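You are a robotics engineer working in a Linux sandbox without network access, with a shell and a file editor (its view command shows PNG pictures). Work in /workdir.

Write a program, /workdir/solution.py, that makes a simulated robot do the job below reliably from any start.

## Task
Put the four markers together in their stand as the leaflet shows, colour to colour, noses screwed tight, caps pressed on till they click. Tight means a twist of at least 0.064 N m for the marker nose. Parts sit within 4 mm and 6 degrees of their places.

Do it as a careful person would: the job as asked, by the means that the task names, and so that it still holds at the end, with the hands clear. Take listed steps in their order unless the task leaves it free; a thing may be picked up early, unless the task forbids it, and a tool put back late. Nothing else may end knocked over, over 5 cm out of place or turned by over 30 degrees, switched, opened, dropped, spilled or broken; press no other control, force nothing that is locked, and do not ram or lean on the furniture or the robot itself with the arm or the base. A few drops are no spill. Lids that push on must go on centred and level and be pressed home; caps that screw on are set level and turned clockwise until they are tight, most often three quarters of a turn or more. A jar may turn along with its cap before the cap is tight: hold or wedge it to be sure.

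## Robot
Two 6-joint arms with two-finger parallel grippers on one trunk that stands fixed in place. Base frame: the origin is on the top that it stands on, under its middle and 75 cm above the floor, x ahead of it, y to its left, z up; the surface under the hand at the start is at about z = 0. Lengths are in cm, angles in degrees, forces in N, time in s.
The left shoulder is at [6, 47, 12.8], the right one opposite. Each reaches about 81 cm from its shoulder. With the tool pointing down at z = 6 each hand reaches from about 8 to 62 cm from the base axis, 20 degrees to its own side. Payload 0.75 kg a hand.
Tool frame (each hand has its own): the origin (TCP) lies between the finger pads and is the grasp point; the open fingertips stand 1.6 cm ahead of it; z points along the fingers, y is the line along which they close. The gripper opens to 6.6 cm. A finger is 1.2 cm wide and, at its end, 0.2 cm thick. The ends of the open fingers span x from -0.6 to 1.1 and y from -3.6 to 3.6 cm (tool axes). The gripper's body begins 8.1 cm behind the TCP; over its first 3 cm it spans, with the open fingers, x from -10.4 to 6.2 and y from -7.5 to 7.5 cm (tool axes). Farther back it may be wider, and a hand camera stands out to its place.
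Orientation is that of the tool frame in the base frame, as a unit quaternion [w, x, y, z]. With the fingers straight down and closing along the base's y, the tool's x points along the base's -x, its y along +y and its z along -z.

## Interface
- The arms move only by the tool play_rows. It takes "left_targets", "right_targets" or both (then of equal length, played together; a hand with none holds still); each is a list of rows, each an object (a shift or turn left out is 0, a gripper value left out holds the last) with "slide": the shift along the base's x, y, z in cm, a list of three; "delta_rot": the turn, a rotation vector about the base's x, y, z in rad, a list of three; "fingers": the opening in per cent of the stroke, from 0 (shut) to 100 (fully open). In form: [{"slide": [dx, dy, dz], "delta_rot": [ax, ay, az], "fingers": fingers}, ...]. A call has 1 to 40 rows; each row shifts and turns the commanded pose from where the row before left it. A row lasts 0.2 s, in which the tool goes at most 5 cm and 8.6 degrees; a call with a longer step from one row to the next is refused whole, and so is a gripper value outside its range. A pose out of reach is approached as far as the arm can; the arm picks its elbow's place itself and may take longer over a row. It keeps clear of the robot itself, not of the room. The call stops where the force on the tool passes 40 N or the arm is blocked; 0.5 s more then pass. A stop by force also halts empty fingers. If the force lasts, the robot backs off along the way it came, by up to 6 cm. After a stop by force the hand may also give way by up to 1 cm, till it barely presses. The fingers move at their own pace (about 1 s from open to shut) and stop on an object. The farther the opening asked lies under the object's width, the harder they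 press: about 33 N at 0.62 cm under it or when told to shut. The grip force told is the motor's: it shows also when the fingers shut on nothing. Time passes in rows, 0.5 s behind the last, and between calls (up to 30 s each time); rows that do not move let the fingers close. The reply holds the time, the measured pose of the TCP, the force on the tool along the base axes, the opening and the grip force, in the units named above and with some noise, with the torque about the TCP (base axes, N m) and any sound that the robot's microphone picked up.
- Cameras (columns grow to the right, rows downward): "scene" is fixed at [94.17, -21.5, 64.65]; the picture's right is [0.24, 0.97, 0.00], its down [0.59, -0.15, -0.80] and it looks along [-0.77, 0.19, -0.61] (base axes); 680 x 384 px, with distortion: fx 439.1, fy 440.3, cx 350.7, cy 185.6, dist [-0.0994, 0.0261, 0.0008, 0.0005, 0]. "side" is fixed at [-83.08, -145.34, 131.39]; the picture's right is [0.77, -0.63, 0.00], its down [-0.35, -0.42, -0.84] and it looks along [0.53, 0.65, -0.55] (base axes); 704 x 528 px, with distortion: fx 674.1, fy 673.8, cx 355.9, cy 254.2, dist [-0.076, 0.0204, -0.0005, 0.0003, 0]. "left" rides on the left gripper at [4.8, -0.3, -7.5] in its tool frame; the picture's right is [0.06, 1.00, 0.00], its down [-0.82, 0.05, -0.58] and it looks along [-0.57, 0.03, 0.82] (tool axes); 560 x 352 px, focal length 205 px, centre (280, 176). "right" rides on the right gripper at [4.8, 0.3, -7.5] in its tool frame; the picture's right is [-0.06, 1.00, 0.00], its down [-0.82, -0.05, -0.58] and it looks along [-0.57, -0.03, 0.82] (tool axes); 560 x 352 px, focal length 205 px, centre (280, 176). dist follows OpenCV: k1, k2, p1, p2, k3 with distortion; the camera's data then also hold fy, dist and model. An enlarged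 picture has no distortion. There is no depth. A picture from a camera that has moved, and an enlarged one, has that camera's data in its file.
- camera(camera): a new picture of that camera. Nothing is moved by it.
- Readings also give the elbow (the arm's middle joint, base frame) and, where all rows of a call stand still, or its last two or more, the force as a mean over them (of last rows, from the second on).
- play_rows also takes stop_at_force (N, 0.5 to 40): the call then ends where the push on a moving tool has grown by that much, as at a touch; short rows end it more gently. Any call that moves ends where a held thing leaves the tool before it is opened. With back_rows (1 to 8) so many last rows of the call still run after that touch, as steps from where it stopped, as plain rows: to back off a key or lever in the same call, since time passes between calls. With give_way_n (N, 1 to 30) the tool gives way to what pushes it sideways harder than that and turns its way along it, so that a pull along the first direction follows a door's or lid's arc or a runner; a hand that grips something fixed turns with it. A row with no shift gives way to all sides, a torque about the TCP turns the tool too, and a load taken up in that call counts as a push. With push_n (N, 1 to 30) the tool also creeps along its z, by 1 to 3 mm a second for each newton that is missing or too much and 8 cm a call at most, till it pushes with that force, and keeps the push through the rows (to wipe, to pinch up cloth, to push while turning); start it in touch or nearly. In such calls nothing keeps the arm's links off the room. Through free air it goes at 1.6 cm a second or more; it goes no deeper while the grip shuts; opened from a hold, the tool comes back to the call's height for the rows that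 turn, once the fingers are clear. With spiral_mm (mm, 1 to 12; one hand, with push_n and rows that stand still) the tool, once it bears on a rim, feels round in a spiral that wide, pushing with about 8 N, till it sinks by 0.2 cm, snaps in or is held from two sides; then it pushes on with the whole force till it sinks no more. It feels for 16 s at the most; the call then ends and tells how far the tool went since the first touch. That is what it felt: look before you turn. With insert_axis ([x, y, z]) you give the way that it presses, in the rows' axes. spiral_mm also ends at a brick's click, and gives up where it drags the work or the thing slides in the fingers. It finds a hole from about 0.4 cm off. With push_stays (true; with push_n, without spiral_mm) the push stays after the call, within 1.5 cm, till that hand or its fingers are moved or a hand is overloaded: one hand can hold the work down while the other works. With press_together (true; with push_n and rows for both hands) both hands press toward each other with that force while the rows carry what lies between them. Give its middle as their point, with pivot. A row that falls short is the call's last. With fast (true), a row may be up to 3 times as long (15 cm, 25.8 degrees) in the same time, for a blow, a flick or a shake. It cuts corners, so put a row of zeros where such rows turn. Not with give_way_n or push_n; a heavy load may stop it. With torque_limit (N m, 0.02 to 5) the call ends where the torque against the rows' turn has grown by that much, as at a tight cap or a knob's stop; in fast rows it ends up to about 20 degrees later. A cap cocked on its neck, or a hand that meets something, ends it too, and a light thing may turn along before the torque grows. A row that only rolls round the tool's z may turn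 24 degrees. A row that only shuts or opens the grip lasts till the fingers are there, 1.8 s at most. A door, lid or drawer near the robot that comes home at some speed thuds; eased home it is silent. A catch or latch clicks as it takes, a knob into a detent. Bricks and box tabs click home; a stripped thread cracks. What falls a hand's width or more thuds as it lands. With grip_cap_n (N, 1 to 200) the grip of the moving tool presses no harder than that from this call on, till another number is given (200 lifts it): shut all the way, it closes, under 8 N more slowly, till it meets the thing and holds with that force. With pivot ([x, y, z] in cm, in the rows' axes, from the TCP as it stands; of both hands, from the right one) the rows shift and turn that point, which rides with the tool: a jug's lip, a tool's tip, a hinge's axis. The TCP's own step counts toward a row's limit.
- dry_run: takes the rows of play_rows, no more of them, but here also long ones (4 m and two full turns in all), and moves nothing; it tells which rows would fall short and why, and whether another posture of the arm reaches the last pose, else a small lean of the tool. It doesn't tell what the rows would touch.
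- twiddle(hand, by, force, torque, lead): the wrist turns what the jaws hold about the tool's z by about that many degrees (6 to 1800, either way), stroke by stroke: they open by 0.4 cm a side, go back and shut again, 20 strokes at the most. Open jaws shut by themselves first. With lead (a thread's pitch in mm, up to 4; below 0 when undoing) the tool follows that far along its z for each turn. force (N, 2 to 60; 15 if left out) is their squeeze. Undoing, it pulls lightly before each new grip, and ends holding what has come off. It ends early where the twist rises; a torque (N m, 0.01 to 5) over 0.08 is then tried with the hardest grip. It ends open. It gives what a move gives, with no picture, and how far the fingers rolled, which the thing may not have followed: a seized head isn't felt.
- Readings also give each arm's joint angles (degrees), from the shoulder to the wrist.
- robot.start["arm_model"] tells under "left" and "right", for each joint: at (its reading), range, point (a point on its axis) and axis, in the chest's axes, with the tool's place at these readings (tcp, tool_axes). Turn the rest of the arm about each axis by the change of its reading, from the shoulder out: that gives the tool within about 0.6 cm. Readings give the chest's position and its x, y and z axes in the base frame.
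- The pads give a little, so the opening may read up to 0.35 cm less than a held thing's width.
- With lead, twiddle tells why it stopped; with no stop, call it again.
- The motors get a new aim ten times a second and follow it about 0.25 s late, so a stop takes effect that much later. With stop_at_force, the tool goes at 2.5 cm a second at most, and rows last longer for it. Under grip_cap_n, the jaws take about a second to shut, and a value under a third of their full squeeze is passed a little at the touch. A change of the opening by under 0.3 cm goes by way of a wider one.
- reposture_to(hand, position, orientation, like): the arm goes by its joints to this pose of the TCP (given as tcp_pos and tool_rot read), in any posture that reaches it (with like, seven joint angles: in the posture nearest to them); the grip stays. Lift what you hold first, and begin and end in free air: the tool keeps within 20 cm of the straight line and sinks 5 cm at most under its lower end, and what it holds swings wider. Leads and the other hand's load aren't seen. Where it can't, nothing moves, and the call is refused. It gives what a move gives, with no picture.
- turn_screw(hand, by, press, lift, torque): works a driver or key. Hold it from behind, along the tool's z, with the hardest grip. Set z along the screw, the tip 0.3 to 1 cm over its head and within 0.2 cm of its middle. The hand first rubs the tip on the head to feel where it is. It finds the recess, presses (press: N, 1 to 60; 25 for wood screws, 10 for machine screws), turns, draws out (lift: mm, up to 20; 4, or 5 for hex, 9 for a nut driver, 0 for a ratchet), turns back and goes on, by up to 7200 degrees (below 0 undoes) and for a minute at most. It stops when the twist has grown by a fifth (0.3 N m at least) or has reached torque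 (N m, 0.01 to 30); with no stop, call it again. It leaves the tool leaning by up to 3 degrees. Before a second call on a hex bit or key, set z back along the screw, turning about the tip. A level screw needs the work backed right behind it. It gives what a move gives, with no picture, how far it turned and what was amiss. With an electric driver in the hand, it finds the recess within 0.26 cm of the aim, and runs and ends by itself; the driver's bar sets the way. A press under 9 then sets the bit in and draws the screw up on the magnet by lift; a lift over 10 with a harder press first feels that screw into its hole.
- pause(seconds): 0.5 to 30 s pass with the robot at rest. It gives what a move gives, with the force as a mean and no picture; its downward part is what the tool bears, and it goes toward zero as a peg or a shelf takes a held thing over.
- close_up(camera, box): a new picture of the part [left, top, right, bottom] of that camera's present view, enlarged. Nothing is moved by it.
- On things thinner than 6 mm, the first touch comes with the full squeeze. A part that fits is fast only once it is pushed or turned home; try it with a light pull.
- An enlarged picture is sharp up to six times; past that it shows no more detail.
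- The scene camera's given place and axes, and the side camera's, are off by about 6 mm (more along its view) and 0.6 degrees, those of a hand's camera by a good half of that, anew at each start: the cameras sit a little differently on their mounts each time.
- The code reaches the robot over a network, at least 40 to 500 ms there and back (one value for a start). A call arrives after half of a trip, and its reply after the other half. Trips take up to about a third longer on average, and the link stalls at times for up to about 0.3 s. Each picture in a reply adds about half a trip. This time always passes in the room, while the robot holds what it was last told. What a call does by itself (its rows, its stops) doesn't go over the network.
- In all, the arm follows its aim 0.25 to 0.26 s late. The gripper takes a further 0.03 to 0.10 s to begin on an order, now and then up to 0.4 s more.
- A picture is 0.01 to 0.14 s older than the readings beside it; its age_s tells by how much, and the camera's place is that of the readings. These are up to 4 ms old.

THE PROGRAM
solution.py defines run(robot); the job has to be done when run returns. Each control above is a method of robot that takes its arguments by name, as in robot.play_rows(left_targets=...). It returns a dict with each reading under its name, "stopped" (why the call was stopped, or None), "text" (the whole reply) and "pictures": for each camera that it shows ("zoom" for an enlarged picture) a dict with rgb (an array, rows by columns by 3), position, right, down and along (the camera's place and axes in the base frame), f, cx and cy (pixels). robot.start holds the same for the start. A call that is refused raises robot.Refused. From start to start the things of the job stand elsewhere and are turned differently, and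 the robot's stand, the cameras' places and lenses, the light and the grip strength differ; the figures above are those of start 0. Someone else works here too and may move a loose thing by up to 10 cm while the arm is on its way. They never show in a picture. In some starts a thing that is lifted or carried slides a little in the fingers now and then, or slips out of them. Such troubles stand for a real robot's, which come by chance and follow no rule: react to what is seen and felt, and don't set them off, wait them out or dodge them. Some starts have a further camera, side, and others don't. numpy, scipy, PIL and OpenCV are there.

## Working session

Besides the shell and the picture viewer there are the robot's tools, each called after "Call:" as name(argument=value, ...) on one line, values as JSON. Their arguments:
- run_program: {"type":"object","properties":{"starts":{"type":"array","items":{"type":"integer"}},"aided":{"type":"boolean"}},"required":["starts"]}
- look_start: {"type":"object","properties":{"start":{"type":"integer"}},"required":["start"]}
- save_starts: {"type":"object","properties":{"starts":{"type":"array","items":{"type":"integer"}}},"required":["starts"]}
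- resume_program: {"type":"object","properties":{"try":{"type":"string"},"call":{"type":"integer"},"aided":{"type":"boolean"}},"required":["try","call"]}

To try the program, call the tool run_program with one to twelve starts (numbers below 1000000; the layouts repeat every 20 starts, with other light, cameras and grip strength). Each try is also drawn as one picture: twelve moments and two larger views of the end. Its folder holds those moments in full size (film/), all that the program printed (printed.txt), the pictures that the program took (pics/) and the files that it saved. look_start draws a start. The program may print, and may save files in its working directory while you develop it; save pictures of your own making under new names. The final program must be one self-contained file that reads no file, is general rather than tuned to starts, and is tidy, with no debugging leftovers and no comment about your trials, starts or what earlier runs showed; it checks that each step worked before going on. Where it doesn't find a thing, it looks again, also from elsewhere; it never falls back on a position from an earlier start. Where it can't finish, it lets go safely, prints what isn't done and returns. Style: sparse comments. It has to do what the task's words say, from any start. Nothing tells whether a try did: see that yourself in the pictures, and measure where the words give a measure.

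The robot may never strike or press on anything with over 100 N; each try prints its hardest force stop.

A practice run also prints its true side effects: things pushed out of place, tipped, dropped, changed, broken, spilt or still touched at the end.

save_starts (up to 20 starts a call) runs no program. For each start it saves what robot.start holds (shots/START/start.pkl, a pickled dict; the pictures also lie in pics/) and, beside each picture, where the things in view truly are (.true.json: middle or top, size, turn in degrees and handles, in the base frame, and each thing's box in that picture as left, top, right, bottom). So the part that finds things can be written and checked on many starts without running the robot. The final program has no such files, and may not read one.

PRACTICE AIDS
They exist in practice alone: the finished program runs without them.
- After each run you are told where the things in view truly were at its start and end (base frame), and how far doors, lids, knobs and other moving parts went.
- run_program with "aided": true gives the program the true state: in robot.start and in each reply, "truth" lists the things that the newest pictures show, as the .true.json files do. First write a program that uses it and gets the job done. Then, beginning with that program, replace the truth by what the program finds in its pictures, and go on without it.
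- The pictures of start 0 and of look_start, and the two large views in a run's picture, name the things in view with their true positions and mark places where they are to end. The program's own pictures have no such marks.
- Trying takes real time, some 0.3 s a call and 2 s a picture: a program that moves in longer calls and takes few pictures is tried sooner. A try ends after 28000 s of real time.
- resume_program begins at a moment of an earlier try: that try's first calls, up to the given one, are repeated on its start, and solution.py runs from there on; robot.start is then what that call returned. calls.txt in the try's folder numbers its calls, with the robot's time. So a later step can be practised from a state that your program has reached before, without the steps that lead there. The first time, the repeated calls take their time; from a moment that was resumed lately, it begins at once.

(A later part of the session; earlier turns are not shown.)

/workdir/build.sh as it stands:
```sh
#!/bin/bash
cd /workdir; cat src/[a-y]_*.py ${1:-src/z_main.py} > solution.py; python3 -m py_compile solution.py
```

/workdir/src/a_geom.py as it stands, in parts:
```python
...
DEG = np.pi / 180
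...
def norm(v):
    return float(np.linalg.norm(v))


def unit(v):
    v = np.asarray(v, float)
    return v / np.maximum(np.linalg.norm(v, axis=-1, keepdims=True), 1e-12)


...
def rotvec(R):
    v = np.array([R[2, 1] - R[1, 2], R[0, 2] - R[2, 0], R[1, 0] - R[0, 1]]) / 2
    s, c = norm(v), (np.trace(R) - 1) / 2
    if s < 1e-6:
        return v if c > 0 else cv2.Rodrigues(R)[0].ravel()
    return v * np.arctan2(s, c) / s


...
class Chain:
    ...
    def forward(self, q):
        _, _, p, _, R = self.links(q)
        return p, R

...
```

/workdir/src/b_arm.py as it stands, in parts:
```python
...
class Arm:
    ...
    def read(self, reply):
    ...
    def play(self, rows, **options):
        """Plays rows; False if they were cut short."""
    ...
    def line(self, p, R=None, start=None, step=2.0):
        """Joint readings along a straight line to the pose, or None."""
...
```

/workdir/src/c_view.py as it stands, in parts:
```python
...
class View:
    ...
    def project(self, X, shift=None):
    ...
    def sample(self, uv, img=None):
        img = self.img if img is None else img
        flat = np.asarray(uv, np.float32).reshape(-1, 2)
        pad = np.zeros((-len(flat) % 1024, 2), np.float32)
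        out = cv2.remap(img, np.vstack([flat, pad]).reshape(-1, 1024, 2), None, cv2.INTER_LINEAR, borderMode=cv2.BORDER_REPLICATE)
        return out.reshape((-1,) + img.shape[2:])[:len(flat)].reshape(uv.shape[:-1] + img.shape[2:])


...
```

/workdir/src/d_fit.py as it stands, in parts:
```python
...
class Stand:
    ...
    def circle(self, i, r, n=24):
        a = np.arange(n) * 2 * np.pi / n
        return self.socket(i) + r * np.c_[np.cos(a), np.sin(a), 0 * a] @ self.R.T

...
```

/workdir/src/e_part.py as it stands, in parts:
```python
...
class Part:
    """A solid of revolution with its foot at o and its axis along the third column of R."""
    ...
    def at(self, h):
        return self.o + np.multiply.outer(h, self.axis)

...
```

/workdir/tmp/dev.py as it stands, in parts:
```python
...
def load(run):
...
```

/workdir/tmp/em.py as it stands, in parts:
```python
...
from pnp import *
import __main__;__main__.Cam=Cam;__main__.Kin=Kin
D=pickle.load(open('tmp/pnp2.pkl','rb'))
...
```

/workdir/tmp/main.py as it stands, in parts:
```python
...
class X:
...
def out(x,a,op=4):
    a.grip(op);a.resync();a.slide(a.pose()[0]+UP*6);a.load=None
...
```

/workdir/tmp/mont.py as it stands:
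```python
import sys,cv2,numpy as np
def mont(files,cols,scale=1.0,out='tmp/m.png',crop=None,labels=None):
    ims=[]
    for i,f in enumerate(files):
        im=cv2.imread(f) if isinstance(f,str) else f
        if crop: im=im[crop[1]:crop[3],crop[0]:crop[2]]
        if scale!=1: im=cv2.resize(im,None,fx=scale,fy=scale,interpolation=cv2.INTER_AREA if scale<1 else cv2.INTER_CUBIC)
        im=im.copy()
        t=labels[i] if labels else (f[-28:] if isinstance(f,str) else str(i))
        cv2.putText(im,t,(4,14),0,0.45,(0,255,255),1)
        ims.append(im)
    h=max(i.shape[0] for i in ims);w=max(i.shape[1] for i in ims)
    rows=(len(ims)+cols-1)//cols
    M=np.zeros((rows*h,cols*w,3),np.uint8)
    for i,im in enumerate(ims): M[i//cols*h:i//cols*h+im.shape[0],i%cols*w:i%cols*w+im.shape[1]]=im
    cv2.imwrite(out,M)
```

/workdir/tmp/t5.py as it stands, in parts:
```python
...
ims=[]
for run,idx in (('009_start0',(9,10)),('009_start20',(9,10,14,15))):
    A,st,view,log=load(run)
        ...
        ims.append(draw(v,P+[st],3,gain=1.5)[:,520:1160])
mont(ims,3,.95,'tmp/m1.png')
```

Call:
run_program(starts=[0,20], aided=true)

```text
start 0: the program ran to its end; ended at 118 s after 109 calls; force stops 0; side effects: pens red barrel is still touched; picture: runs/012_start0/film.png
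truly, at the start (base frame, cm): marker stand middle [27.9, 2.9, 1.9], turned -94.0 degrees; marker barrel middle [36.9, 29.0, 5.6], turned -90.0 degrees; ink cartridge middle [31.1, 22.0, 6.1], turned -90.0 degrees; marker barrel middle [25.3, 29.0, 5.6], turned -90.0 degrees; ink cartridge middle [42.7, 22.0, 6.1], turned -90.0 degrees; marker barrel middle [42.7, 29.0, 5.6], turned -90.0 degrees; ink cartridge middle [25.3, 22.0, 6.1], turned -90.0 degrees; marker barrel middle [31.1, 29.0, 5.6], turned -90.0 degrees; ink cartridge middle [36.9, 22.0, 6.1], turned -90.0 degrees; marker nose middle [20.1, -22.7, 3.0], turned -129.0 degrees; nib cap middle [18.1, -8.6, 2.0], turned -71.0 degrees; marker nose middle [19.5, 8.6, 3.0], turned 70.0 degrees; nib cap middle [41.3, -35.6, 2.0], turned -1.0 degrees; marker nose middle [46.6, -9.1, 3.0], turned -130.0 degrees; nib cap middle [14.2, -26.1, 2.0], turned -147.0 degrees; marker nose middle [29.4, -20.0, 3.8], turned -81.0 degrees
truly, at the end (base frame, cm): marker stand middle [27.9, 2.9, 1.9], turned -94.0 degrees; marker barrel middle [36.9, 29.0, 5.6], turned -90.0 degrees; ink cartridge middle [31.1, 22.0, 6.1], turned -90.0 degrees; marker barrel middle [28.8, 6.1, 8.3], turned -122.0 degrees; ink cartridge middle [42.7, 22.0, 6.1], turned -90.0 degrees; marker barrel middle [42.7, 29.0, 5.6], turned -90.0 degrees; ink cartridge middle [25.3, 22.0, 6.1], turned -90.0 degrees; marker barrel middle [31.1, 29.0, 5.6], turned -90.0 degrees; ink cartridge middle [36.9, 22.0, 6.1], turned -90.0 degrees; marker nose middle [20.1, -22.7, 3.0], turned -129.0 degrees; nib cap middle [18.1, -8.6, 2.0], turned -71.0 degrees; marker nose middle [19.5, 8.6, 3.0], turned 70.0 degrees; nib cap middle [41.3, -35.6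, 2.0], turned -1.0 degrees; marker nose middle [46.6, -9.1, 3.0], turned -130.0 degrees; nib cap middle [14.2, -26.1, 2.0], turned -147.0 degrees; marker nose middle [29.4, -20.0, 3.8], turned -81.0 degrees
cal [3.1 0.9 2.2 1.4 0.9 1.5 1.3 1.1] [27.82  2.97  3.7 ] [27.9, 2.9, 1.9]
hole [28.63  6.22  3.7 ]
pick barrel [-0.19  0.11  0.  ] ([np.float64(0.5376884422110553)], [199])
grip [24.99 29.24  7.98] F [0.1 0.2 3.1] w 2.2 33.0 T [-0.11, -0.12, 0.02] []
  align [0.63 0.98] rel [ 0.03 -0.13  7.07] [ -0.6    2.19 -57.25] toolerr [-0.04 -0.08 -0.02] [ 0.09 -0.42  0.07] miss [-0.08 -0.13  1.2 ] [ 0.96  1.63 57.26] None
probe  (-0.8 -1.3|12.0 F1) (-1.3 -0.6|5.3 F2) (1.4 0.7|5.1 F2) (0.2 1.0|3.6 F1) (-0.4 -0.3|2.7 F-0) (0.1 -2.2|2.8 F-1) (0.1 -0.0|2.3 F1) (0.7 0.5|0.1 F2) (-0.3 -1.1|-1.4 F2) (-0.1 -0.2|-5.0 F2)
probe  (0.2 0.2|13.8 F2) (-0.4 0.7|6.8 F2) (0.0 -0.0|3.0 F2) (-0.0 -0.5|-0.6 F3) (-0.2 -0.5|-5.1 F2)
probe  (0.0 0.5|9.7 F0) (-0.1 0.4|5.3 F2) (-0.4 0.9|1.2 F1) (-0.5 -0.8|-3.3 F2) (-0.4 -0.7|-5.4 F2)
probe  (-0.1 -1.3|14.0 F1) (-0.1 1.2|7.3 F1) (-0.9 0.7|4.3 F1) (-0.0 1.4|4.2 F1) (-0.4 1.0|4.1 F0) (-0.4 0.9|4.0 F-1) (0.2 -0.7|2.6 F-0) (0.7 -1.1|2.6 F-0) (-1.3 2.9|2.6 F0) (-0.2 -0.4|2.5 F1) (-0.5 0.4|2.5 F-1) (0.1 -0.8|2.4 F1) (-0.1 -0.5|2.3 F1) (-0.1 -0.4|2.2 F1) (-1.1 3.3|2.3 F-1) (1.2 -1.9|2.2 F0) (-0.7 -0.5|2.4 F0) (-0.5 1.4|2.2 F0) (0.1 -0.6|2.0 F1) (0.8 0.3|1.9 F-0) (0.1 -3.0|2.0 F2) (0.9 -1.8|0.4 F7) (0.6 -1.4|0.5 F4) (0.2 -1.0|0.3 F10) (-0.1 -0.8|0.2 F8)
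probe  (-0.3 -0.3|11.5 F1) (0.2 0.7|4.6 F1) (0.3 1.2|3.6 F-0) (-2.1 -0.1|3.5 F1) (-0.1 -0.8|3.0 F1) (0.3 0.5|2.8 F1) (0.2 -0.9|2.7 F1) (-1.9 2.7|1.5 F-1) (1.5 -1.0|1.4 F1) (2.1 -1.4|0.0 F9) (1.8 -1.8|-0.1 F10) (-0.9 0.3|-0.3 F4) (-1.1 0.4|-0.5 F10) (-1.1 0.3|-0.5 F9) (-0.4 -1.2|-0.6 F12) (-0.4 -1.5|-0.6 F8) (-0.6 -1.1|-0.8 F11) (-0.7 -0.1|-0.7 F8) (-0.6 -0.0|-0.8 F10) (-0.6 0.5|-0.8 F8) (-0.4 0.2|-0.8 F10) (-0.3 0.1|-0.8 F11) (-0.1 0.3|-0.7 F9) (0.1 0.2|-0.7 F10) (0.2 0.2|-0.7 F10)

start 20: the program ran to its end; ended at 433 s after 257 calls; force stops 0; side effects: pens base is still touched; picture: runs/012_start20/film.png
truly, at the start (base frame, cm): marker stand middle [27.9, 2.9, 1.9], turned -94.0 degrees; marker barrel middle [36.9, 29.0, 5.6], turned -90.0 degrees; ink cartridge middle [31.1, 22.0, 6.1], turned -90.0 degrees; marker barrel middle [25.3, 29.0, 5.6], turned -90.0 degrees; ink cartridge middle [42.7, 22.0, 6.1], turned -90.0 degrees; marker barrel middle [42.7, 29.0, 5.6], turned -90.0 degrees; ink cartridge middle [25.3, 22.0, 6.1], turned -90.0 degrees; marker barrel middle [31.1, 29.0, 5.6], turned -90.0 degrees; ink cartridge middle [36.9, 22.0, 6.1], turned -90.0 degrees; marker nose middle [20.1, -22.7, 3.0], turned -129.0 degrees; nib cap middle [18.1, -8.6, 2.0], turned -71.0 degrees; marker nose middle [19.5, 8.6, 3.0], turned 70.0 degrees; nib cap middle [41.3, -35.6, 2.0], turned -1.0 degrees; marker nose middle [46.6, -9.1, 3.0], turned -130.0 degrees; nib cap middle [14.2, -26.1, 2.0], turned -147.0 degrees; marker nose middle [29.4, -20.0, 3.8], turned -81.0 degrees
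truly, at the end (base frame, cm): marker stand middle [28.2, 1.3, 1.9], turned -95.0 degrees; marker barrel middle [36.9, 29.0, 5.6], turned -90.0 degrees; ink cartridge middle [31.1, 22.0, 6.1], turned -90.0 degrees; marker barrel middle [15.2, 6.5, 1.1], turned -94.0 degrees; ink cartridge middle [27.7, 3.4, 5.6], turned 107.0 degrees; marker barrel middle [42.7, 29.0, 5.6], turned -90.0 degrees; ink cartridge middle [25.3, 22.0, 6.1], turned -90.0 degrees; marker barrel middle [31.1, 29.0, 5.6], turned -90.0 degrees; ink cartridge middle [36.9, 22.0, 6.1], turned -90.0 degrees; marker nose middle [20.1, -22.7, 3.0], turned -129.0 degrees; nib cap middle [18.1, -8.6, 2.0], turned -71.0 degrees; marker nose middle [13.6, 11.1, 1.1], turned 66.0 degrees; nib cap middle [41.3, -35.6, 2.0], turned -1.0 degrees; marker nose middle [46.6, -9.1, 3.0], turned -130.0 degrees; nib cap middle [14.2, -26.1, 2.0], turned -147.0 degrees; marker nose middle [29.4, -20.0, 3.8], turned -81.0 degrees
obe  (-1.4 1.5|7.1 F2) (-0.7 0.1|6.3 F2) (-0.4 -0.2|4.3 F2) (0.4 -1.0|0.5 F2) (-0.1 0.1|-3.2 F2) (-0.4 0.8|-6.6 F2)
probe  (-0.4 0.8|6.4 F2) (-0.2 1.0|5.4 F0) (-0.6 0.7|4.6 F0) (-0.5 0.2|4.2 F0) (-0.4 0.0|3.9 F0) (1.1 -2.5|3.3 F6) (0.4 -1.4|3.3 F6) (-0.5 0.6|3.3 F6)
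barrel [15.2, 6.5, 1.1] y-94 t90 nose [13.6, 11.1, 1.1] y66 t107 rel 200
push 3 turned -121 [28.33  6.23 13.13] F [-1.8  4.2  4.5] w 0.0 16.7 T [-0.06, -0.04, 0.0] []
    barrel [15.2, 6.5, 1.1] y-94 t90 nose [13.6, 11.1, 1.1] y66 t107 rel 200
push 3 turned -238 [28.26  6.3   9.21] F [ 0.5 -2.3  1.7] w 0.0 17.4 T [0.09, 0.1, 0.0] []
    barrel [15.2, 6.5, 1.1] y-94 t90 nose [13.6, 11.1, 1.1] y66 t107 rel 200
push 6 turned -238 [28.33  6.26  6.66] F [ 0.1 -1.   1. ] w 0.0 17.0 T [0.06, 0.05, 0.04] []
    barrel [15.2, 6.5, 1.1] y-94 t90 nose [13.6, 11.1, 1.1] y66 t107 rel 200
push 6 turned -238 [28.23  6.24  6.94] F [ 0.2 -1.2  1.6] w 0.03 16.8 T [0.08, 0.03, -0.01] []
    barrel [15.2, 6.5, 1.1] y-94 t90 nose [13.6, 11.1, 1.1] y66 t107 rel 200
push 6 turned -238 [28.28  6.2   6.59] F [ 0.7 -0.6  2. ] w 0.02 17.3 T [0.12, 0.05, 0.0] []
    barrel [15.2, 6.5, 1.1] y-94 t90 nose [13.6, 11.1, 1.1] y66 t107 rel 200
push 6 turned -238 [28.46  6.27  6.13] F [ 1.8 -2.   0.9] w 0.0 17.2 T [0.05, 0.12, 0.03] []
    barrel [15.2, 6.5, 1.1] y-94 t90 nose [13.6, 11.1, 1.1] y66 t107 rel 200
push 10 turned -235 [28.91  6.48  5.16] F [-0.4  0.5  1.5] w 0.0 17.2 T [-0.16, 0.22, 0.1] ['stopped in row 16 (left hand): the torque grew by the amount asked; the commanded pose is now the measured one']
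    barrel [15.2, 6.5, 1.1] y-94 t90 nose [13.6, 11.1, 1.1] y66 t107 rel 200
push 10 turned -238 [28.84  6.31  5.33] F [ 2.5 -1.1  4.7] w 0.0 17.4 T [0.06, 0.1, 0.03] []
    barrel [15.2, 6.5, 1.1] y-94 t90 nose [13.6, 11.1, 1.1] y66 t107 rel 200
push 10 turned -238 [28.27  6.14  5.49] F [-1.2  2.4 16.4] w 0.03 17.3 T [0.16, 0.15, 0.06] []
    barrel [15.2, 6.5, 1.1] y-94 t90 nose [13.6, 11.1, 1.1] y66 t107 rel 200
push 14 turned -238 [28.58  5.74  5.48] F [ 0.  -0.5 14.7] w 0.0 17.9 T [0.11, 0.17, 0.06] []
    barrel [15.2, 6.5, 1.1] y-94 t90 nose [13.6, 11.1, 1.1] y66 t107 rel 200
push 14 turned -238 [28.81  5.82  5.49] F [ 2.  -3.2 15.5] w 0.0 17.2 T [0.08, 0.08, 0.03] []
    barrel [15.2, 6.5, 1.1] y-94 t90 nose [13.6, 11.1, 1.1] y66 t107 rel 200
push 14 turned -238 [28.59  5.78  5.52] F [ 2.  -2.2 11. ] w 0.0 16.9 T [0.09, 0.04, -0.02] []
    barrel [15.2, 6.5, 1.1] y-94 t90 nose [13.6, 11.1, 1.1] y66 t107 rel 200
```

```bash
cd /workdir; head -22 runs/012_start20/printed.txt | sed 's/np.float64//g' | cut -c1-600
```

```text
cal [2.  1.9 1.5 1.8 1.1 3.1 2.5 3.1] [27.82  2.92  3.7 ] [27.9, 2.9, 1.9]
hole [28.65  6.17  3.7 ]
pick barrel [-0.09  0.1   0.  ] ([(0.5678391959798995)], [199])
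grip [25.01 29.16  7.79] F [-0.4  0.4  3.1] w 2.22 22.0 T [-0.01, -0.01, -0.02] []
  align [0.71 0.91] rel [-0.08 -0.22  6.99] [ -0.43   2.48 -57.24] toolerr [-0.01 -0.04 -0.01] [ 0.24 -0.04  0.08] miss [-0.12 -0.07  1.32] [ 1.3   1.74 57.25] None
probe  (-1.2 -0.7|13.2 F2) (-1.0 0.2|6.2 F1) (-1.3 0.9|4.1 F0) (1.2 -0.0|2.9 F1) (1.0 -0.6|2.8 F0) (-2.5 2.4|2.8 F1) (0.0 -0.2|2.7 F2) (0.5 -1.0|0.6 F1) (-0.6 -1.3|-1.8 F1) (-1.2 -0.3|-5.9 F0)
probe  (-1.0 0.7|10.4 F2) (-1.0 0.1|3.5 F1) (-0.5 0.6|2.7 F0) (0.4 -1.1|1.6 F2) (-0.2 0.0|-1.0 F3) (-0.7 -0.6|-1.9 F2) (-0.7 -0.6|-5.4 F2)
probe  (0.4 -1.1|12.3 F2) (0.7 0.6|4.9 F0) (0.5 0.7|4.5 F0) (0.2 0.7|4.8 F0) (-1.6 0.5|3.2 F0) (-1.6 0.1|3.0 F2) (0.8 -0.5|2.8 F-0) (0.1 0.8|2.8 F0) (0.2 0.6|2.7 F1) (0.2 0.6|2.5 F-1) (-0.2 0.3|2.5 F-1) (0.1 -2.2|1.7 F1) (0.1 -1.8|-0.6 F6) (-0.4 -0.6|-3.5 F1) (-0.5 -0.2|-7.0 F2)
probe  (0.2 0.1|13.2 F2) (-0.1 -0.0|6.7 F2) (0.0 0.4|2.0 F1) (-0.0 -0.3|-0.1 F6) (-0.5 -2.4|-1.0 F14) (-0.6 -2.6|-1.1 F13) (-1.6 -0.3|-1.3 F8) (-1.6 -0.3|-1.5 F13) (-1.3 -0.2|-1.5 F11) (-0.2 -0.4|-1.5 F14) (0.0 -0.5|-1.6 F9) (0.4 -0.0|-1.7 F13) (0.3 0.8|-1.9 F8) (0.0 0.5|-2.2 F13) (0.0 0.1|-2.2 F13) (1.3 -0.7|-2.0 F13) (1.3 -0.4|-2.1 F9) (-0.1 1.0|-2.7 F10) (-4.3 2.7|-13.0 F14)
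probe  (-0.4 -0.5|12.1 F1) (-0.2 0.3|5.5 F0) (-0.2 0.3|1.8 F1) (-0.2 -0.1|-1.6 F2) (-0.1 -0.5|-4.4 F1)
in 2.7 [ 0.08 -0.2  -1.43] [28.49  6.07  9.28] F [-1.1  1.6 18.3] w 2.15 21.9 T [0.3, 0.01, 0.08] []
pick cartridge [-0.19  0.14  0.  ] ([(0.5263157894736842)], [133])
grip [42.44 22.17 10.18] F [-0.6 -0.4  3.4] w 1.22 21.6 T [-0.03, -0.14, 0.01] []
  align [0.7  0.92 0.31] rel [-0.11 -0.05  9.37] [  0.78  -0.03 -57.29] toolerr [-0.06 -0.09 -0.02] [-0.01 -0.1  -0.06] miss [ 0.34 -0.33  1.18] [-0.75  0.48 57.29] [-0.48  0.55 57.29]
probe  (3.4 -3.3|11.8 F2) (-1.0 1.5|11.4 F-2) (0.1 -0.5|12.0 F0) (0.7 -2.0|6.2 F2) (-0.6 1.8|6.3 F-1) (1.4 -1.5|6.3 F2) (-1.8 1.9|5.0 F0) (1.4 -0.9|5.3 F0) (-1.5 -0.1|5.4 F-1) (1.3 -0.9|4.6 F2) (-0.8 -0.1|4.7 F0) (-0.5 1.3|5.1 F-1) (-0.1 -1.6|5.3 F-1) (0.9 -0.7|5.4 F-1) (0.4 0.5|5.7 F-0) (1.0 -2.7|5.5 F2) (-0.4 -0.5|2.4 F1) (0.1 3.2|2.8 F-2) (-0.1 0.2|3.8 F-1) (-0.7 1.9|-3.4 F1) (-0.1 0.0|-6.3 F1)
in 3.0 [-0.04 -0.06 -3.01] [28.45  6.37 16.63] F [ 0.  -0.3  2.7] w 1.22 21.8 T [0.08, -0.01, 0.0] []
in 7.2 [-0.11 -0.01 -7.28] [28.39  6.42 12.35] F [ 1.  -0.6  1.5] w 1.22 22.2 T [0.13, -0.01, 0.03] []
pick nose [ 0.03 -0.02 -0.  ] ([(0.05714285714285714)], [140])
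grip [19.39  8.68  2.18] F [ 0.7 -0.7  1.8] w 0.0 16.4 T [0.11, 0.03, -0.03] []
  align [0.15 0.94 0.29] rel [0.07 0.1  2.5 ] [  0.48   0.19 -57.29] toolerr [-0.07 -0.03 -0.02] [-0.01 -0.4   0.04] miss [-0.14  0.15  2.01] [-1.11  0.03 57.28] [-0.58 -0.35 57.29]
probe  (-1.4 1.5|7.1 F2) (-0.7 0.1|6.3 F2) (-0.4 -0.2|4.3 F2) (0.4 -1.0|0.5 F2) (-0.1 0.1|-3.2 F2) (-0.4 0.8|-6.6 F2)
probe  (-0.4 0.8|6.4 F2) (-0.2 1.0|5.4 F0) (-0.6 0.7|4.6 F0) (-0.5 0.2|4.2 F0) (-0.4 0.0|3.9 F0) (1.1 -2.5|3.3 F6) (0.4 -1.4|3.3 F6) (-0.5 0.6|3.3 F6)
```

```bash
cd /workdir
cat > exp/e5.py <<'E'
def go(x):
    L=x.L;x.go(x.R,[22,-34,28],40);x.go(L,[28,6,24],-30);x.go(L,[28,6,22],-30,rest=1);D=[]
    def do(tag,rows,**k):
        L.play(rows,**k);D.append((tag,rows,{k:v for k,v in L.reply.items() if k.startswith('left') or k=='clock'},L.q.copy(),L.cmd.copy()))
    def row(j,d):
        c=L.cmd.copy();c[j]+=d*DEG;(p0,R0),(p1,R1)=L.chain.forward(L.cmd),L.chain.forward(c);L.cmd=c
        return {'slide':list(p1-p0),'delta_rot':list(rotvec(R1@R0.T))}
    for j in (3,4):
        for sg in (1,-1):
            for k in range(14): do('j%d'%j,[row(j,.1*sg)])
    for sg in (1,-1):
        for k in range(14):
            r=row(4,.1*sg);do('pivot',[{'delta_rot':r['delta_rot']}],pivot=list(-20*L.chain.forward(L.cmd)[1][:,2]))
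    for sg in (1,-1):
        for k in range(12): do('j0',[row(0,.03*sg),row(0,.03*sg),{},{}])
    for k in range(14): do('j2',[row(2,.15)])
    for k in range(10): do('tiny',[row(2,.002)]*1)
    for k in range(6): do('zero',[{}]*5)
    pickle.dump(D,open('d.pkl','wb'))
E
cat exp/common.py exp/e5.py > tmp/main.py; ./build.sh tmp/main.py
cat > tmp/t4.py <<'E'
exec(open('tmp/dev.py').read())
for run in sys.argv[1:]:
    A,st,view,log=load(run);L=A['left'];D=pickle.load(open(f'runs/{run}/d.pkl','rb'));out={}
    for tag,rows,r,q,c in D: out.setdefault(tag,[]).append(np.r_[q-D[0][3],c-D[0][4]]/DEG)
    f=lambda a:' '.join(f'{100*x:4.0f}' for x in a)
    for tag,v in out.items():
        v=np.array(v);print(run,tag)
        for j in range(5):
            if np.ptp(v[:,6+j])>.01: print(' c%d'%j,f(v[:,6+j]))
            if np.ptp(v[:,j])>.12: print(' q%d'%j,f(v[:,j]))
E
```

```text
(no output)
```

Call:
run_program(starts=[0], aided=true)

```text
start 0: the program ran to its end; ended at 138 s after 141 calls; force stops 0; side effects: none; picture: runs/013_start0/film.png
truly, at the start (base frame, cm): marker stand middle [27.9, 2.9, 1.9], turned -94.0 degrees; marker barrel middle [36.9, 29.0, 5.6], turned -90.0 degrees; ink cartridge middle [31.1, 22.0, 6.1], turned -90.0 degrees; marker barrel middle [25.3, 29.0, 5.6], turned -90.0 degrees; ink cartridge middle [42.7, 22.0, 6.1], turned -90.0 degrees; marker barrel middle [42.7, 29.0, 5.6], turned -90.0 degrees; ink cartridge middle [25.3, 22.0, 6.1], turned -90.0 degrees; marker barrel middle [31.1, 29.0, 5.6], turned -90.0 degrees; ink cartridge middle [36.9, 22.0, 6.1], turned -90.0 degrees; marker nose middle [20.1, -22.7, 3.0], turned -129.0 degrees; nib cap middle [18.1, -8.6, 2.0], turned -71.0 degrees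; marker nose middle [19.5, 8.6, 3.0], turned 70.0 degrees; nib cap middle [41.3, -35.6, 2.0], turned -1.0 degrees; marker nose middle [46.6, -9.1, 3.0], turned -130.0 degrees; nib cap middle [14.2, -26.1, 2.0], turned -147.0 degrees; marker nose middle [29.4, -20.0, 3.8], turned -81.0 degrees
truly, at the end (base frame, cm): marker stand middle [27.9, 2.9, 1.9], turned -94.0 degrees; marker barrel middle [36.9, 29.0, 5.6], turned -90.0 degrees; ink cartridge middle [31.1, 22.0, 6.1], turned -90.0 degrees; marker barrel middle [25.3, 29.0, 5.6], turned -90.0 degrees; ink cartridge middle [42.7, 22.0, 6.1], turned -90.0 degrees; marker barrel middle [42.7, 29.0, 5.6], turned -90.0 degrees; ink cartridge middle [25.3, 22.0, 6.1], turned -90.0 degrees; marker barrel middle [31.1, 29.0, 5.6], turned -90.0 degrees; ink cartridge middle [36.9, 22.0, 6.1], turned -90.0 degrees; marker nose middle [20.1, -22.7, 3.0], turned -129.0 degrees; nib cap middle [18.1, -8.6, 2.0], turned -71.0 degrees; marker nose middle [19.5, 8.6, 3.0], turned 70.0 degrees; nib cap middle [41.3, -35.6, 2.0], turned -1.0 degrees; marker nose middle [46.6, -9.1, 3.0], turned -130.0 degrees; nib cap middle [14.2, -26.1, 2.0], turned -147.0 degrees; marker nose middle [29.4, -20.0, 3.8], turned -81.0 degrees
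```

```bash
cd /workdir; python3 tmp/t4.py 013_start0
```

```text
013_start0 j3
 q1    0   -6   -8  -10  -18  -20  -21  -22  -25  -29  -29  -29  -31  -31  -35  -36  -37  -42  -42  -42  -43  -47  -49  -50  -51  -52  -53  -54
 q2    0    5    7   10   30   29   28   25   25   28   27   28   28   28   30   29   30   29   31   27   27   29   30   30   28   28   26   26
 c3    0   10   20   30   40   50   60   70   80   90  100  110  120  130  120  110  100   90   80   70   60   50   40   30   20   10    0  -10
 q3    0    0   -1   47   48   48   60   68   69   68  109  109  109  109  109  109  109  109   89   79   79   79   79   49   49   49   18   18
 q4    0   -1   -3  -10  -21  -21  -11   -3   -2   -2  -23  -23  -22  -21  -23  -23  -22  -20  -18  -11  -11  -12  -11   10    9   10    8    9
013_start0 j4
 q1  -55  -57  -60  -61  -62  -64  -64  -63  -64  -65  -70  -71  -70  -71  -72  -74  -74  -74  -80  -80  -81  -80  -81  -82  -84  -85  -84  -83
 q2   26   37   40   37   36   37   39   36   36   37   56   56   52   49   49   48   48   46   48   48   47   45   44   50   55   55   49   46
 c4   10   20   30   40   50   60   70   80   90  100  110  120  130  140  130  120  110  100   90   80   70   60   50   40   30   20   10    0
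 q4    9    1    0   28   28   29   41   49   49   50   46   77   82  109  111  111  110  109   68   68   68   66   65   11    8    8   12    9
013_start0 pivot
 q1  -81  -82  -83  -83  -84  -87  -88  -90  -88  -88  -88  -89  -89  -93  -91  -92  -93  -93  -94  -94  -93  -93  -94  -92  -92  -93  -93  -93
 q2   40   39   39   38   39   42   41   41   39   37   37   37   37   47   42   41   41   40   38   38   35   35   34   28   28   28   26   28
 q3    9    9    9    9    9    9  -22  -22  -12  -12  -12  -12  -12    7    7    7    7    7    8    8   -1   -1   -1   -1   -1   -1   -1   -1
 c4   10   20   30   40   50   60   70   80   90  100  110  120  130  140  130  120  110  100   90   80   70   60   50   40   30   20   10    0
 q4   10   10   10   10   11   10   50   50   68   86   86   86   87  119  122  122  122  121   71   71   77   77   77   30   30   30   39  -10
013_start0 j0
 c0    6   12   18   24   30   36   42   48   54   60   66   72   66   60   54   48   42   36   30   24   18   12    6    0
 q0    8    9   15   15   17   25   25   33   38   54   58   58   58   59   59   59   59   56   48   43   43   40   35   34
 q1  -92  -92  -93  -93  -93  -94  -92  -98 -100 -100 -102 -103 -103 -104 -105 -105 -106 -106 -106 -109 -109 -110 -112 -112
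 q2   25   26   26   26   24   23   17   28   57   59   61   60   60   60   59   59   60   58   56   59   60   60   59   58
 q3   -1   -0   -2   -2   -1   -2   -2   -3   -1   -3   -1   -1   -1   -0   -0   -0   -1   -2   -1   -3   -3  -10  -12  -13
 q4   -3   -3   -2   -2   -4   -4   -1  -13  -23  -21  -28  -28  -28  -28  -28  -28  -27  -28  -30  -32  -31  -30  -30  -31
013_start0 j2
 q0   28   28   13   13   12   10   12   10    9   10   10   10    9    8
 c2   15   30   45   60   75   90  105  120  135  150  165  180  195  210
 q2   58  110  118  118  115  116  158  157  157  207  210  218  240  245
 q3  -11  -11    7    7   11   10   11   10   10   10   10   10    9    9
 q4  -31  -69  -40  -40    8  -12  -49   -1   -1  -42  -48  -20  -18  -21
013_start0 tiny
 c2  210  210  211  211  211  211  211  212  212  212
 q2  246  246  246  248  250  257  259  260  261  261
 q4  -20  -20  -20  -19  -21  -32  -31  -31  -30  -30
013_start0 zero
```

```bash
cd /workdir
cat > tmp/t6.py <<'E'
exec(open('tmp/dev.py').read())
# rectified strips: for a fitted part, image in (radius offset, height) coordinates
def strip(v,b,h0,h1,w=1.6,s=70):
    side=unit(np.cross(b.axis,v.C-b.o));H=np.arange(h1,h0,-1/s);X=np.arange(-w,w,1/s)
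    # heights on the near wall, widths on the silhouette
    near=np.cross(side,b.axis);near*=np.sign(near@(v.C-b.o))
    r=np.interp(H,b.h,b.r)[:,None];d=np.sqrt(np.maximum(r**2-X[None]**2,0))
    P=b.at(H)[:,None]+X[None,:,None]*side+d[...,None]*near
    im=np.clip(v.sample(v.project(P),v.rgb.astype(np.float32))[...,::-1]*1.5,0,255).astype(np.uint8).copy()
    for h in np.arange(np.ceil(h0*2)/2,h1,.5):
        y=int((h1-h)*s);cv2.line(im,(0,y),(14,y),(0,255,255));cv2.putText(im,'%g'%h,(14,y+4),0,.35,(0,255,255))
    for k,h in enumerate(H[::6]):
        if 0<=h<=b.length:
            for sg in(-1,1): im[k*6,int((w+sg*np.interp(h,b.h,b.r))*s)]=(255,255,0)
    return im
if __name__=='__main__':
  ims=[]
  for run,i,k,h0,h1 in (('009_start0',10,0,-.5,10),('012_start0',10,0,-.5,10),('009_start20',15,1,2,12),('009_start20',20,1,2,12),('009_start20',15,0,-1,8),('009_start20',20,0,-1,6),('008_start0',24,0,-1,6)):
    A,st,view,log=load(run);v=view(i);B,c0,c1=log[i]['fit'];v.C,v.R=c1
    kind,o,R=B[k];p=Part(kind,'red',o);p.R=R;ims.append(strip(v,p,h0,h1))
  mont(ims,7,1.2,'tmp/m1.png')
E
python3 tmp/t6.py
```

```text
(no output)
```

View /workdir/tmp/m1.png

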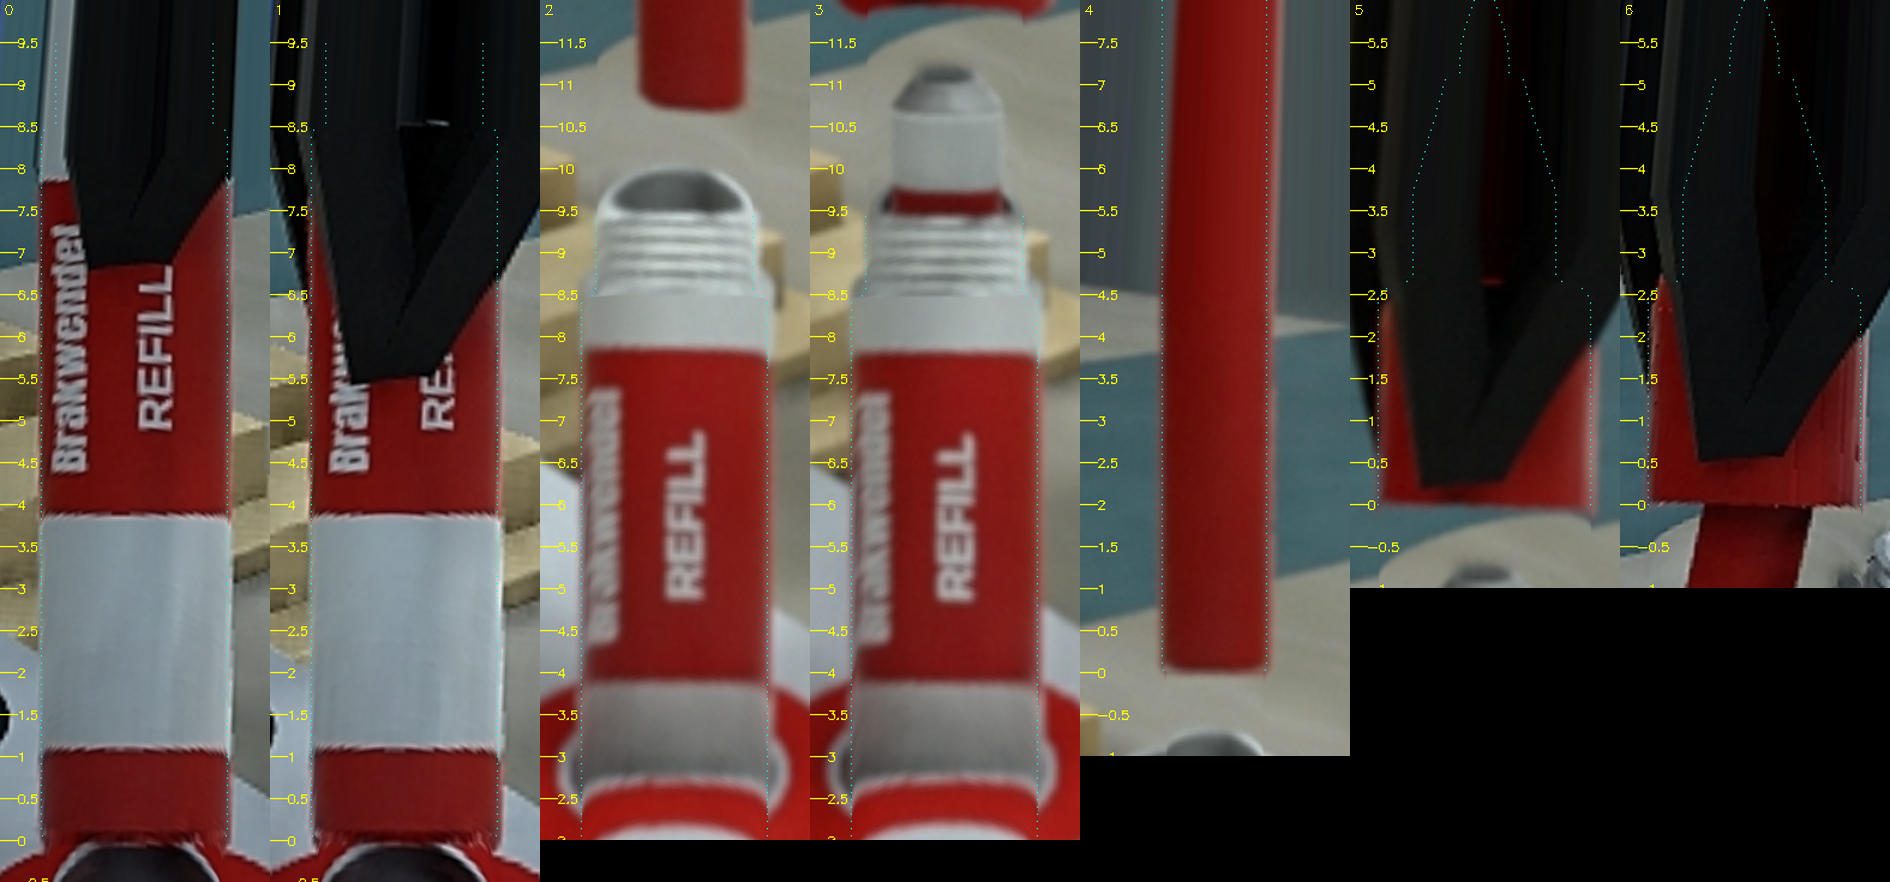

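```bash
cd /workdir; cat > tmp/t7.py <<'E'
exec(open('tmp/dev.py').read())
def width(v,b,h0,h1,r):
    side=unit(np.cross(b.axis,v.C-b.o));H=np.linspace(h0,h1,30);out=[]
    for sg in(-1,1):
        X=np.arange(r-.2,r+.2,.005);P=b.at(H)[:,None]+sg*X[None,:,None]*side
        s=v.sample(v.project(P));g=np.linalg.norm(s[:,6:]-s[:,:-6],axis=-1);out.append(np.median(X[3:-3][g.argmax(1)]))
    return np.round(out,3),round(np.mean(out),3)
for run,i,k,h0,h1,r in (('009_start0',10,0,4,6,1.15),('009_start0',10,0,1.3,3.5,1.15),('012_start0',10,0,1.3,5,1.15),('012_start20',10,0,1.3,5,1.15),('009_start20',15,1,5,7.5,1.15),('009_start20',15,1,8.6,9.4,1),('009_start20',15,0,.5,3,.66),('008_start0',17,0,.5,3,.66),('008_start0',19,0,.5,3,.66),('009_start20',20,0,.1,1,1.3),('008_start0',24,0,.1,1,1.3),('008_start0',26,0,.1,1,1.3)):
    A,st,view,log=load(run);v=view(i);B,c0,c1=log[i]['fit'];v.C,v.R=c1
    kind,o,R=B[k];p=Part(kind,'red',o);p.R=R;print(run,kind,h0,width(v,p,h0,h1,r))
# ring radii
for run,i in (('009_start20',9),('009_start0',9),('012_start20',9)):
    A,st,view,log=load(run);v=view(i);B,c0,c1=log[i]['fit'];v.C,v.R=c0
    X=np.arange(1,2.4,.01);s=np.array([v.sample(v.project(st.circle(0,r,60))).mean() for r in X]);g=np.gradient(s)
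    print([(round(X[j],2),round(g[j],1)) for j in range(1,len(X)-1) if abs(g[j])>1 and abs(g[j])>=abs(g[j-1]) and abs(g[j])>abs(g[j+1])])
E
python3 tmp/t7.py | sed 's/np.float..//g'
```

```text
009_start0 barrel 4 (array([1.11, 1.13]), (1.121))
009_start0 barrel 1.3 (array([1.14, 1.17]), (1.151))
012_start0 barrel 1.3 (array([1.13, 1.16]), (1.142))
012_start20 barrel 1.3 (array([1.1 , 1.16]), (1.129))
009_start20 barrel 5 (array([1.11, 1.11]), (1.114))
009_start20 barrel 8.6 (array([0.94, 1.01]), (0.978))
009_start20 cartridge 0.5 (array([0.63, 0.63]), (0.629))
008_start0 cartridge 0.5 (array([0.64, 0.65]), (0.644))
008_start0 cartridge 0.5 (array([0.64, 0.65]), (0.645))
009_start20 nose 0.1 (array([1.27, 1.22]), (1.242))
008_start0 nose 0.1 (array([1.26, 1.26]), (1.265))
008_start0 nose 0.1 (array([1.26, 1.26]), (1.265))
[((1.21), (6.8)), ((1.37), (-9.3)), ((2.18), (9.0))]
[((1.21), (7.0)), ((1.37), (-8.9)), ((2.18), (8.5))]
[((1.21), (7.1)), ((1.36), (-9.3)), ((2.19), (9.0))]
```

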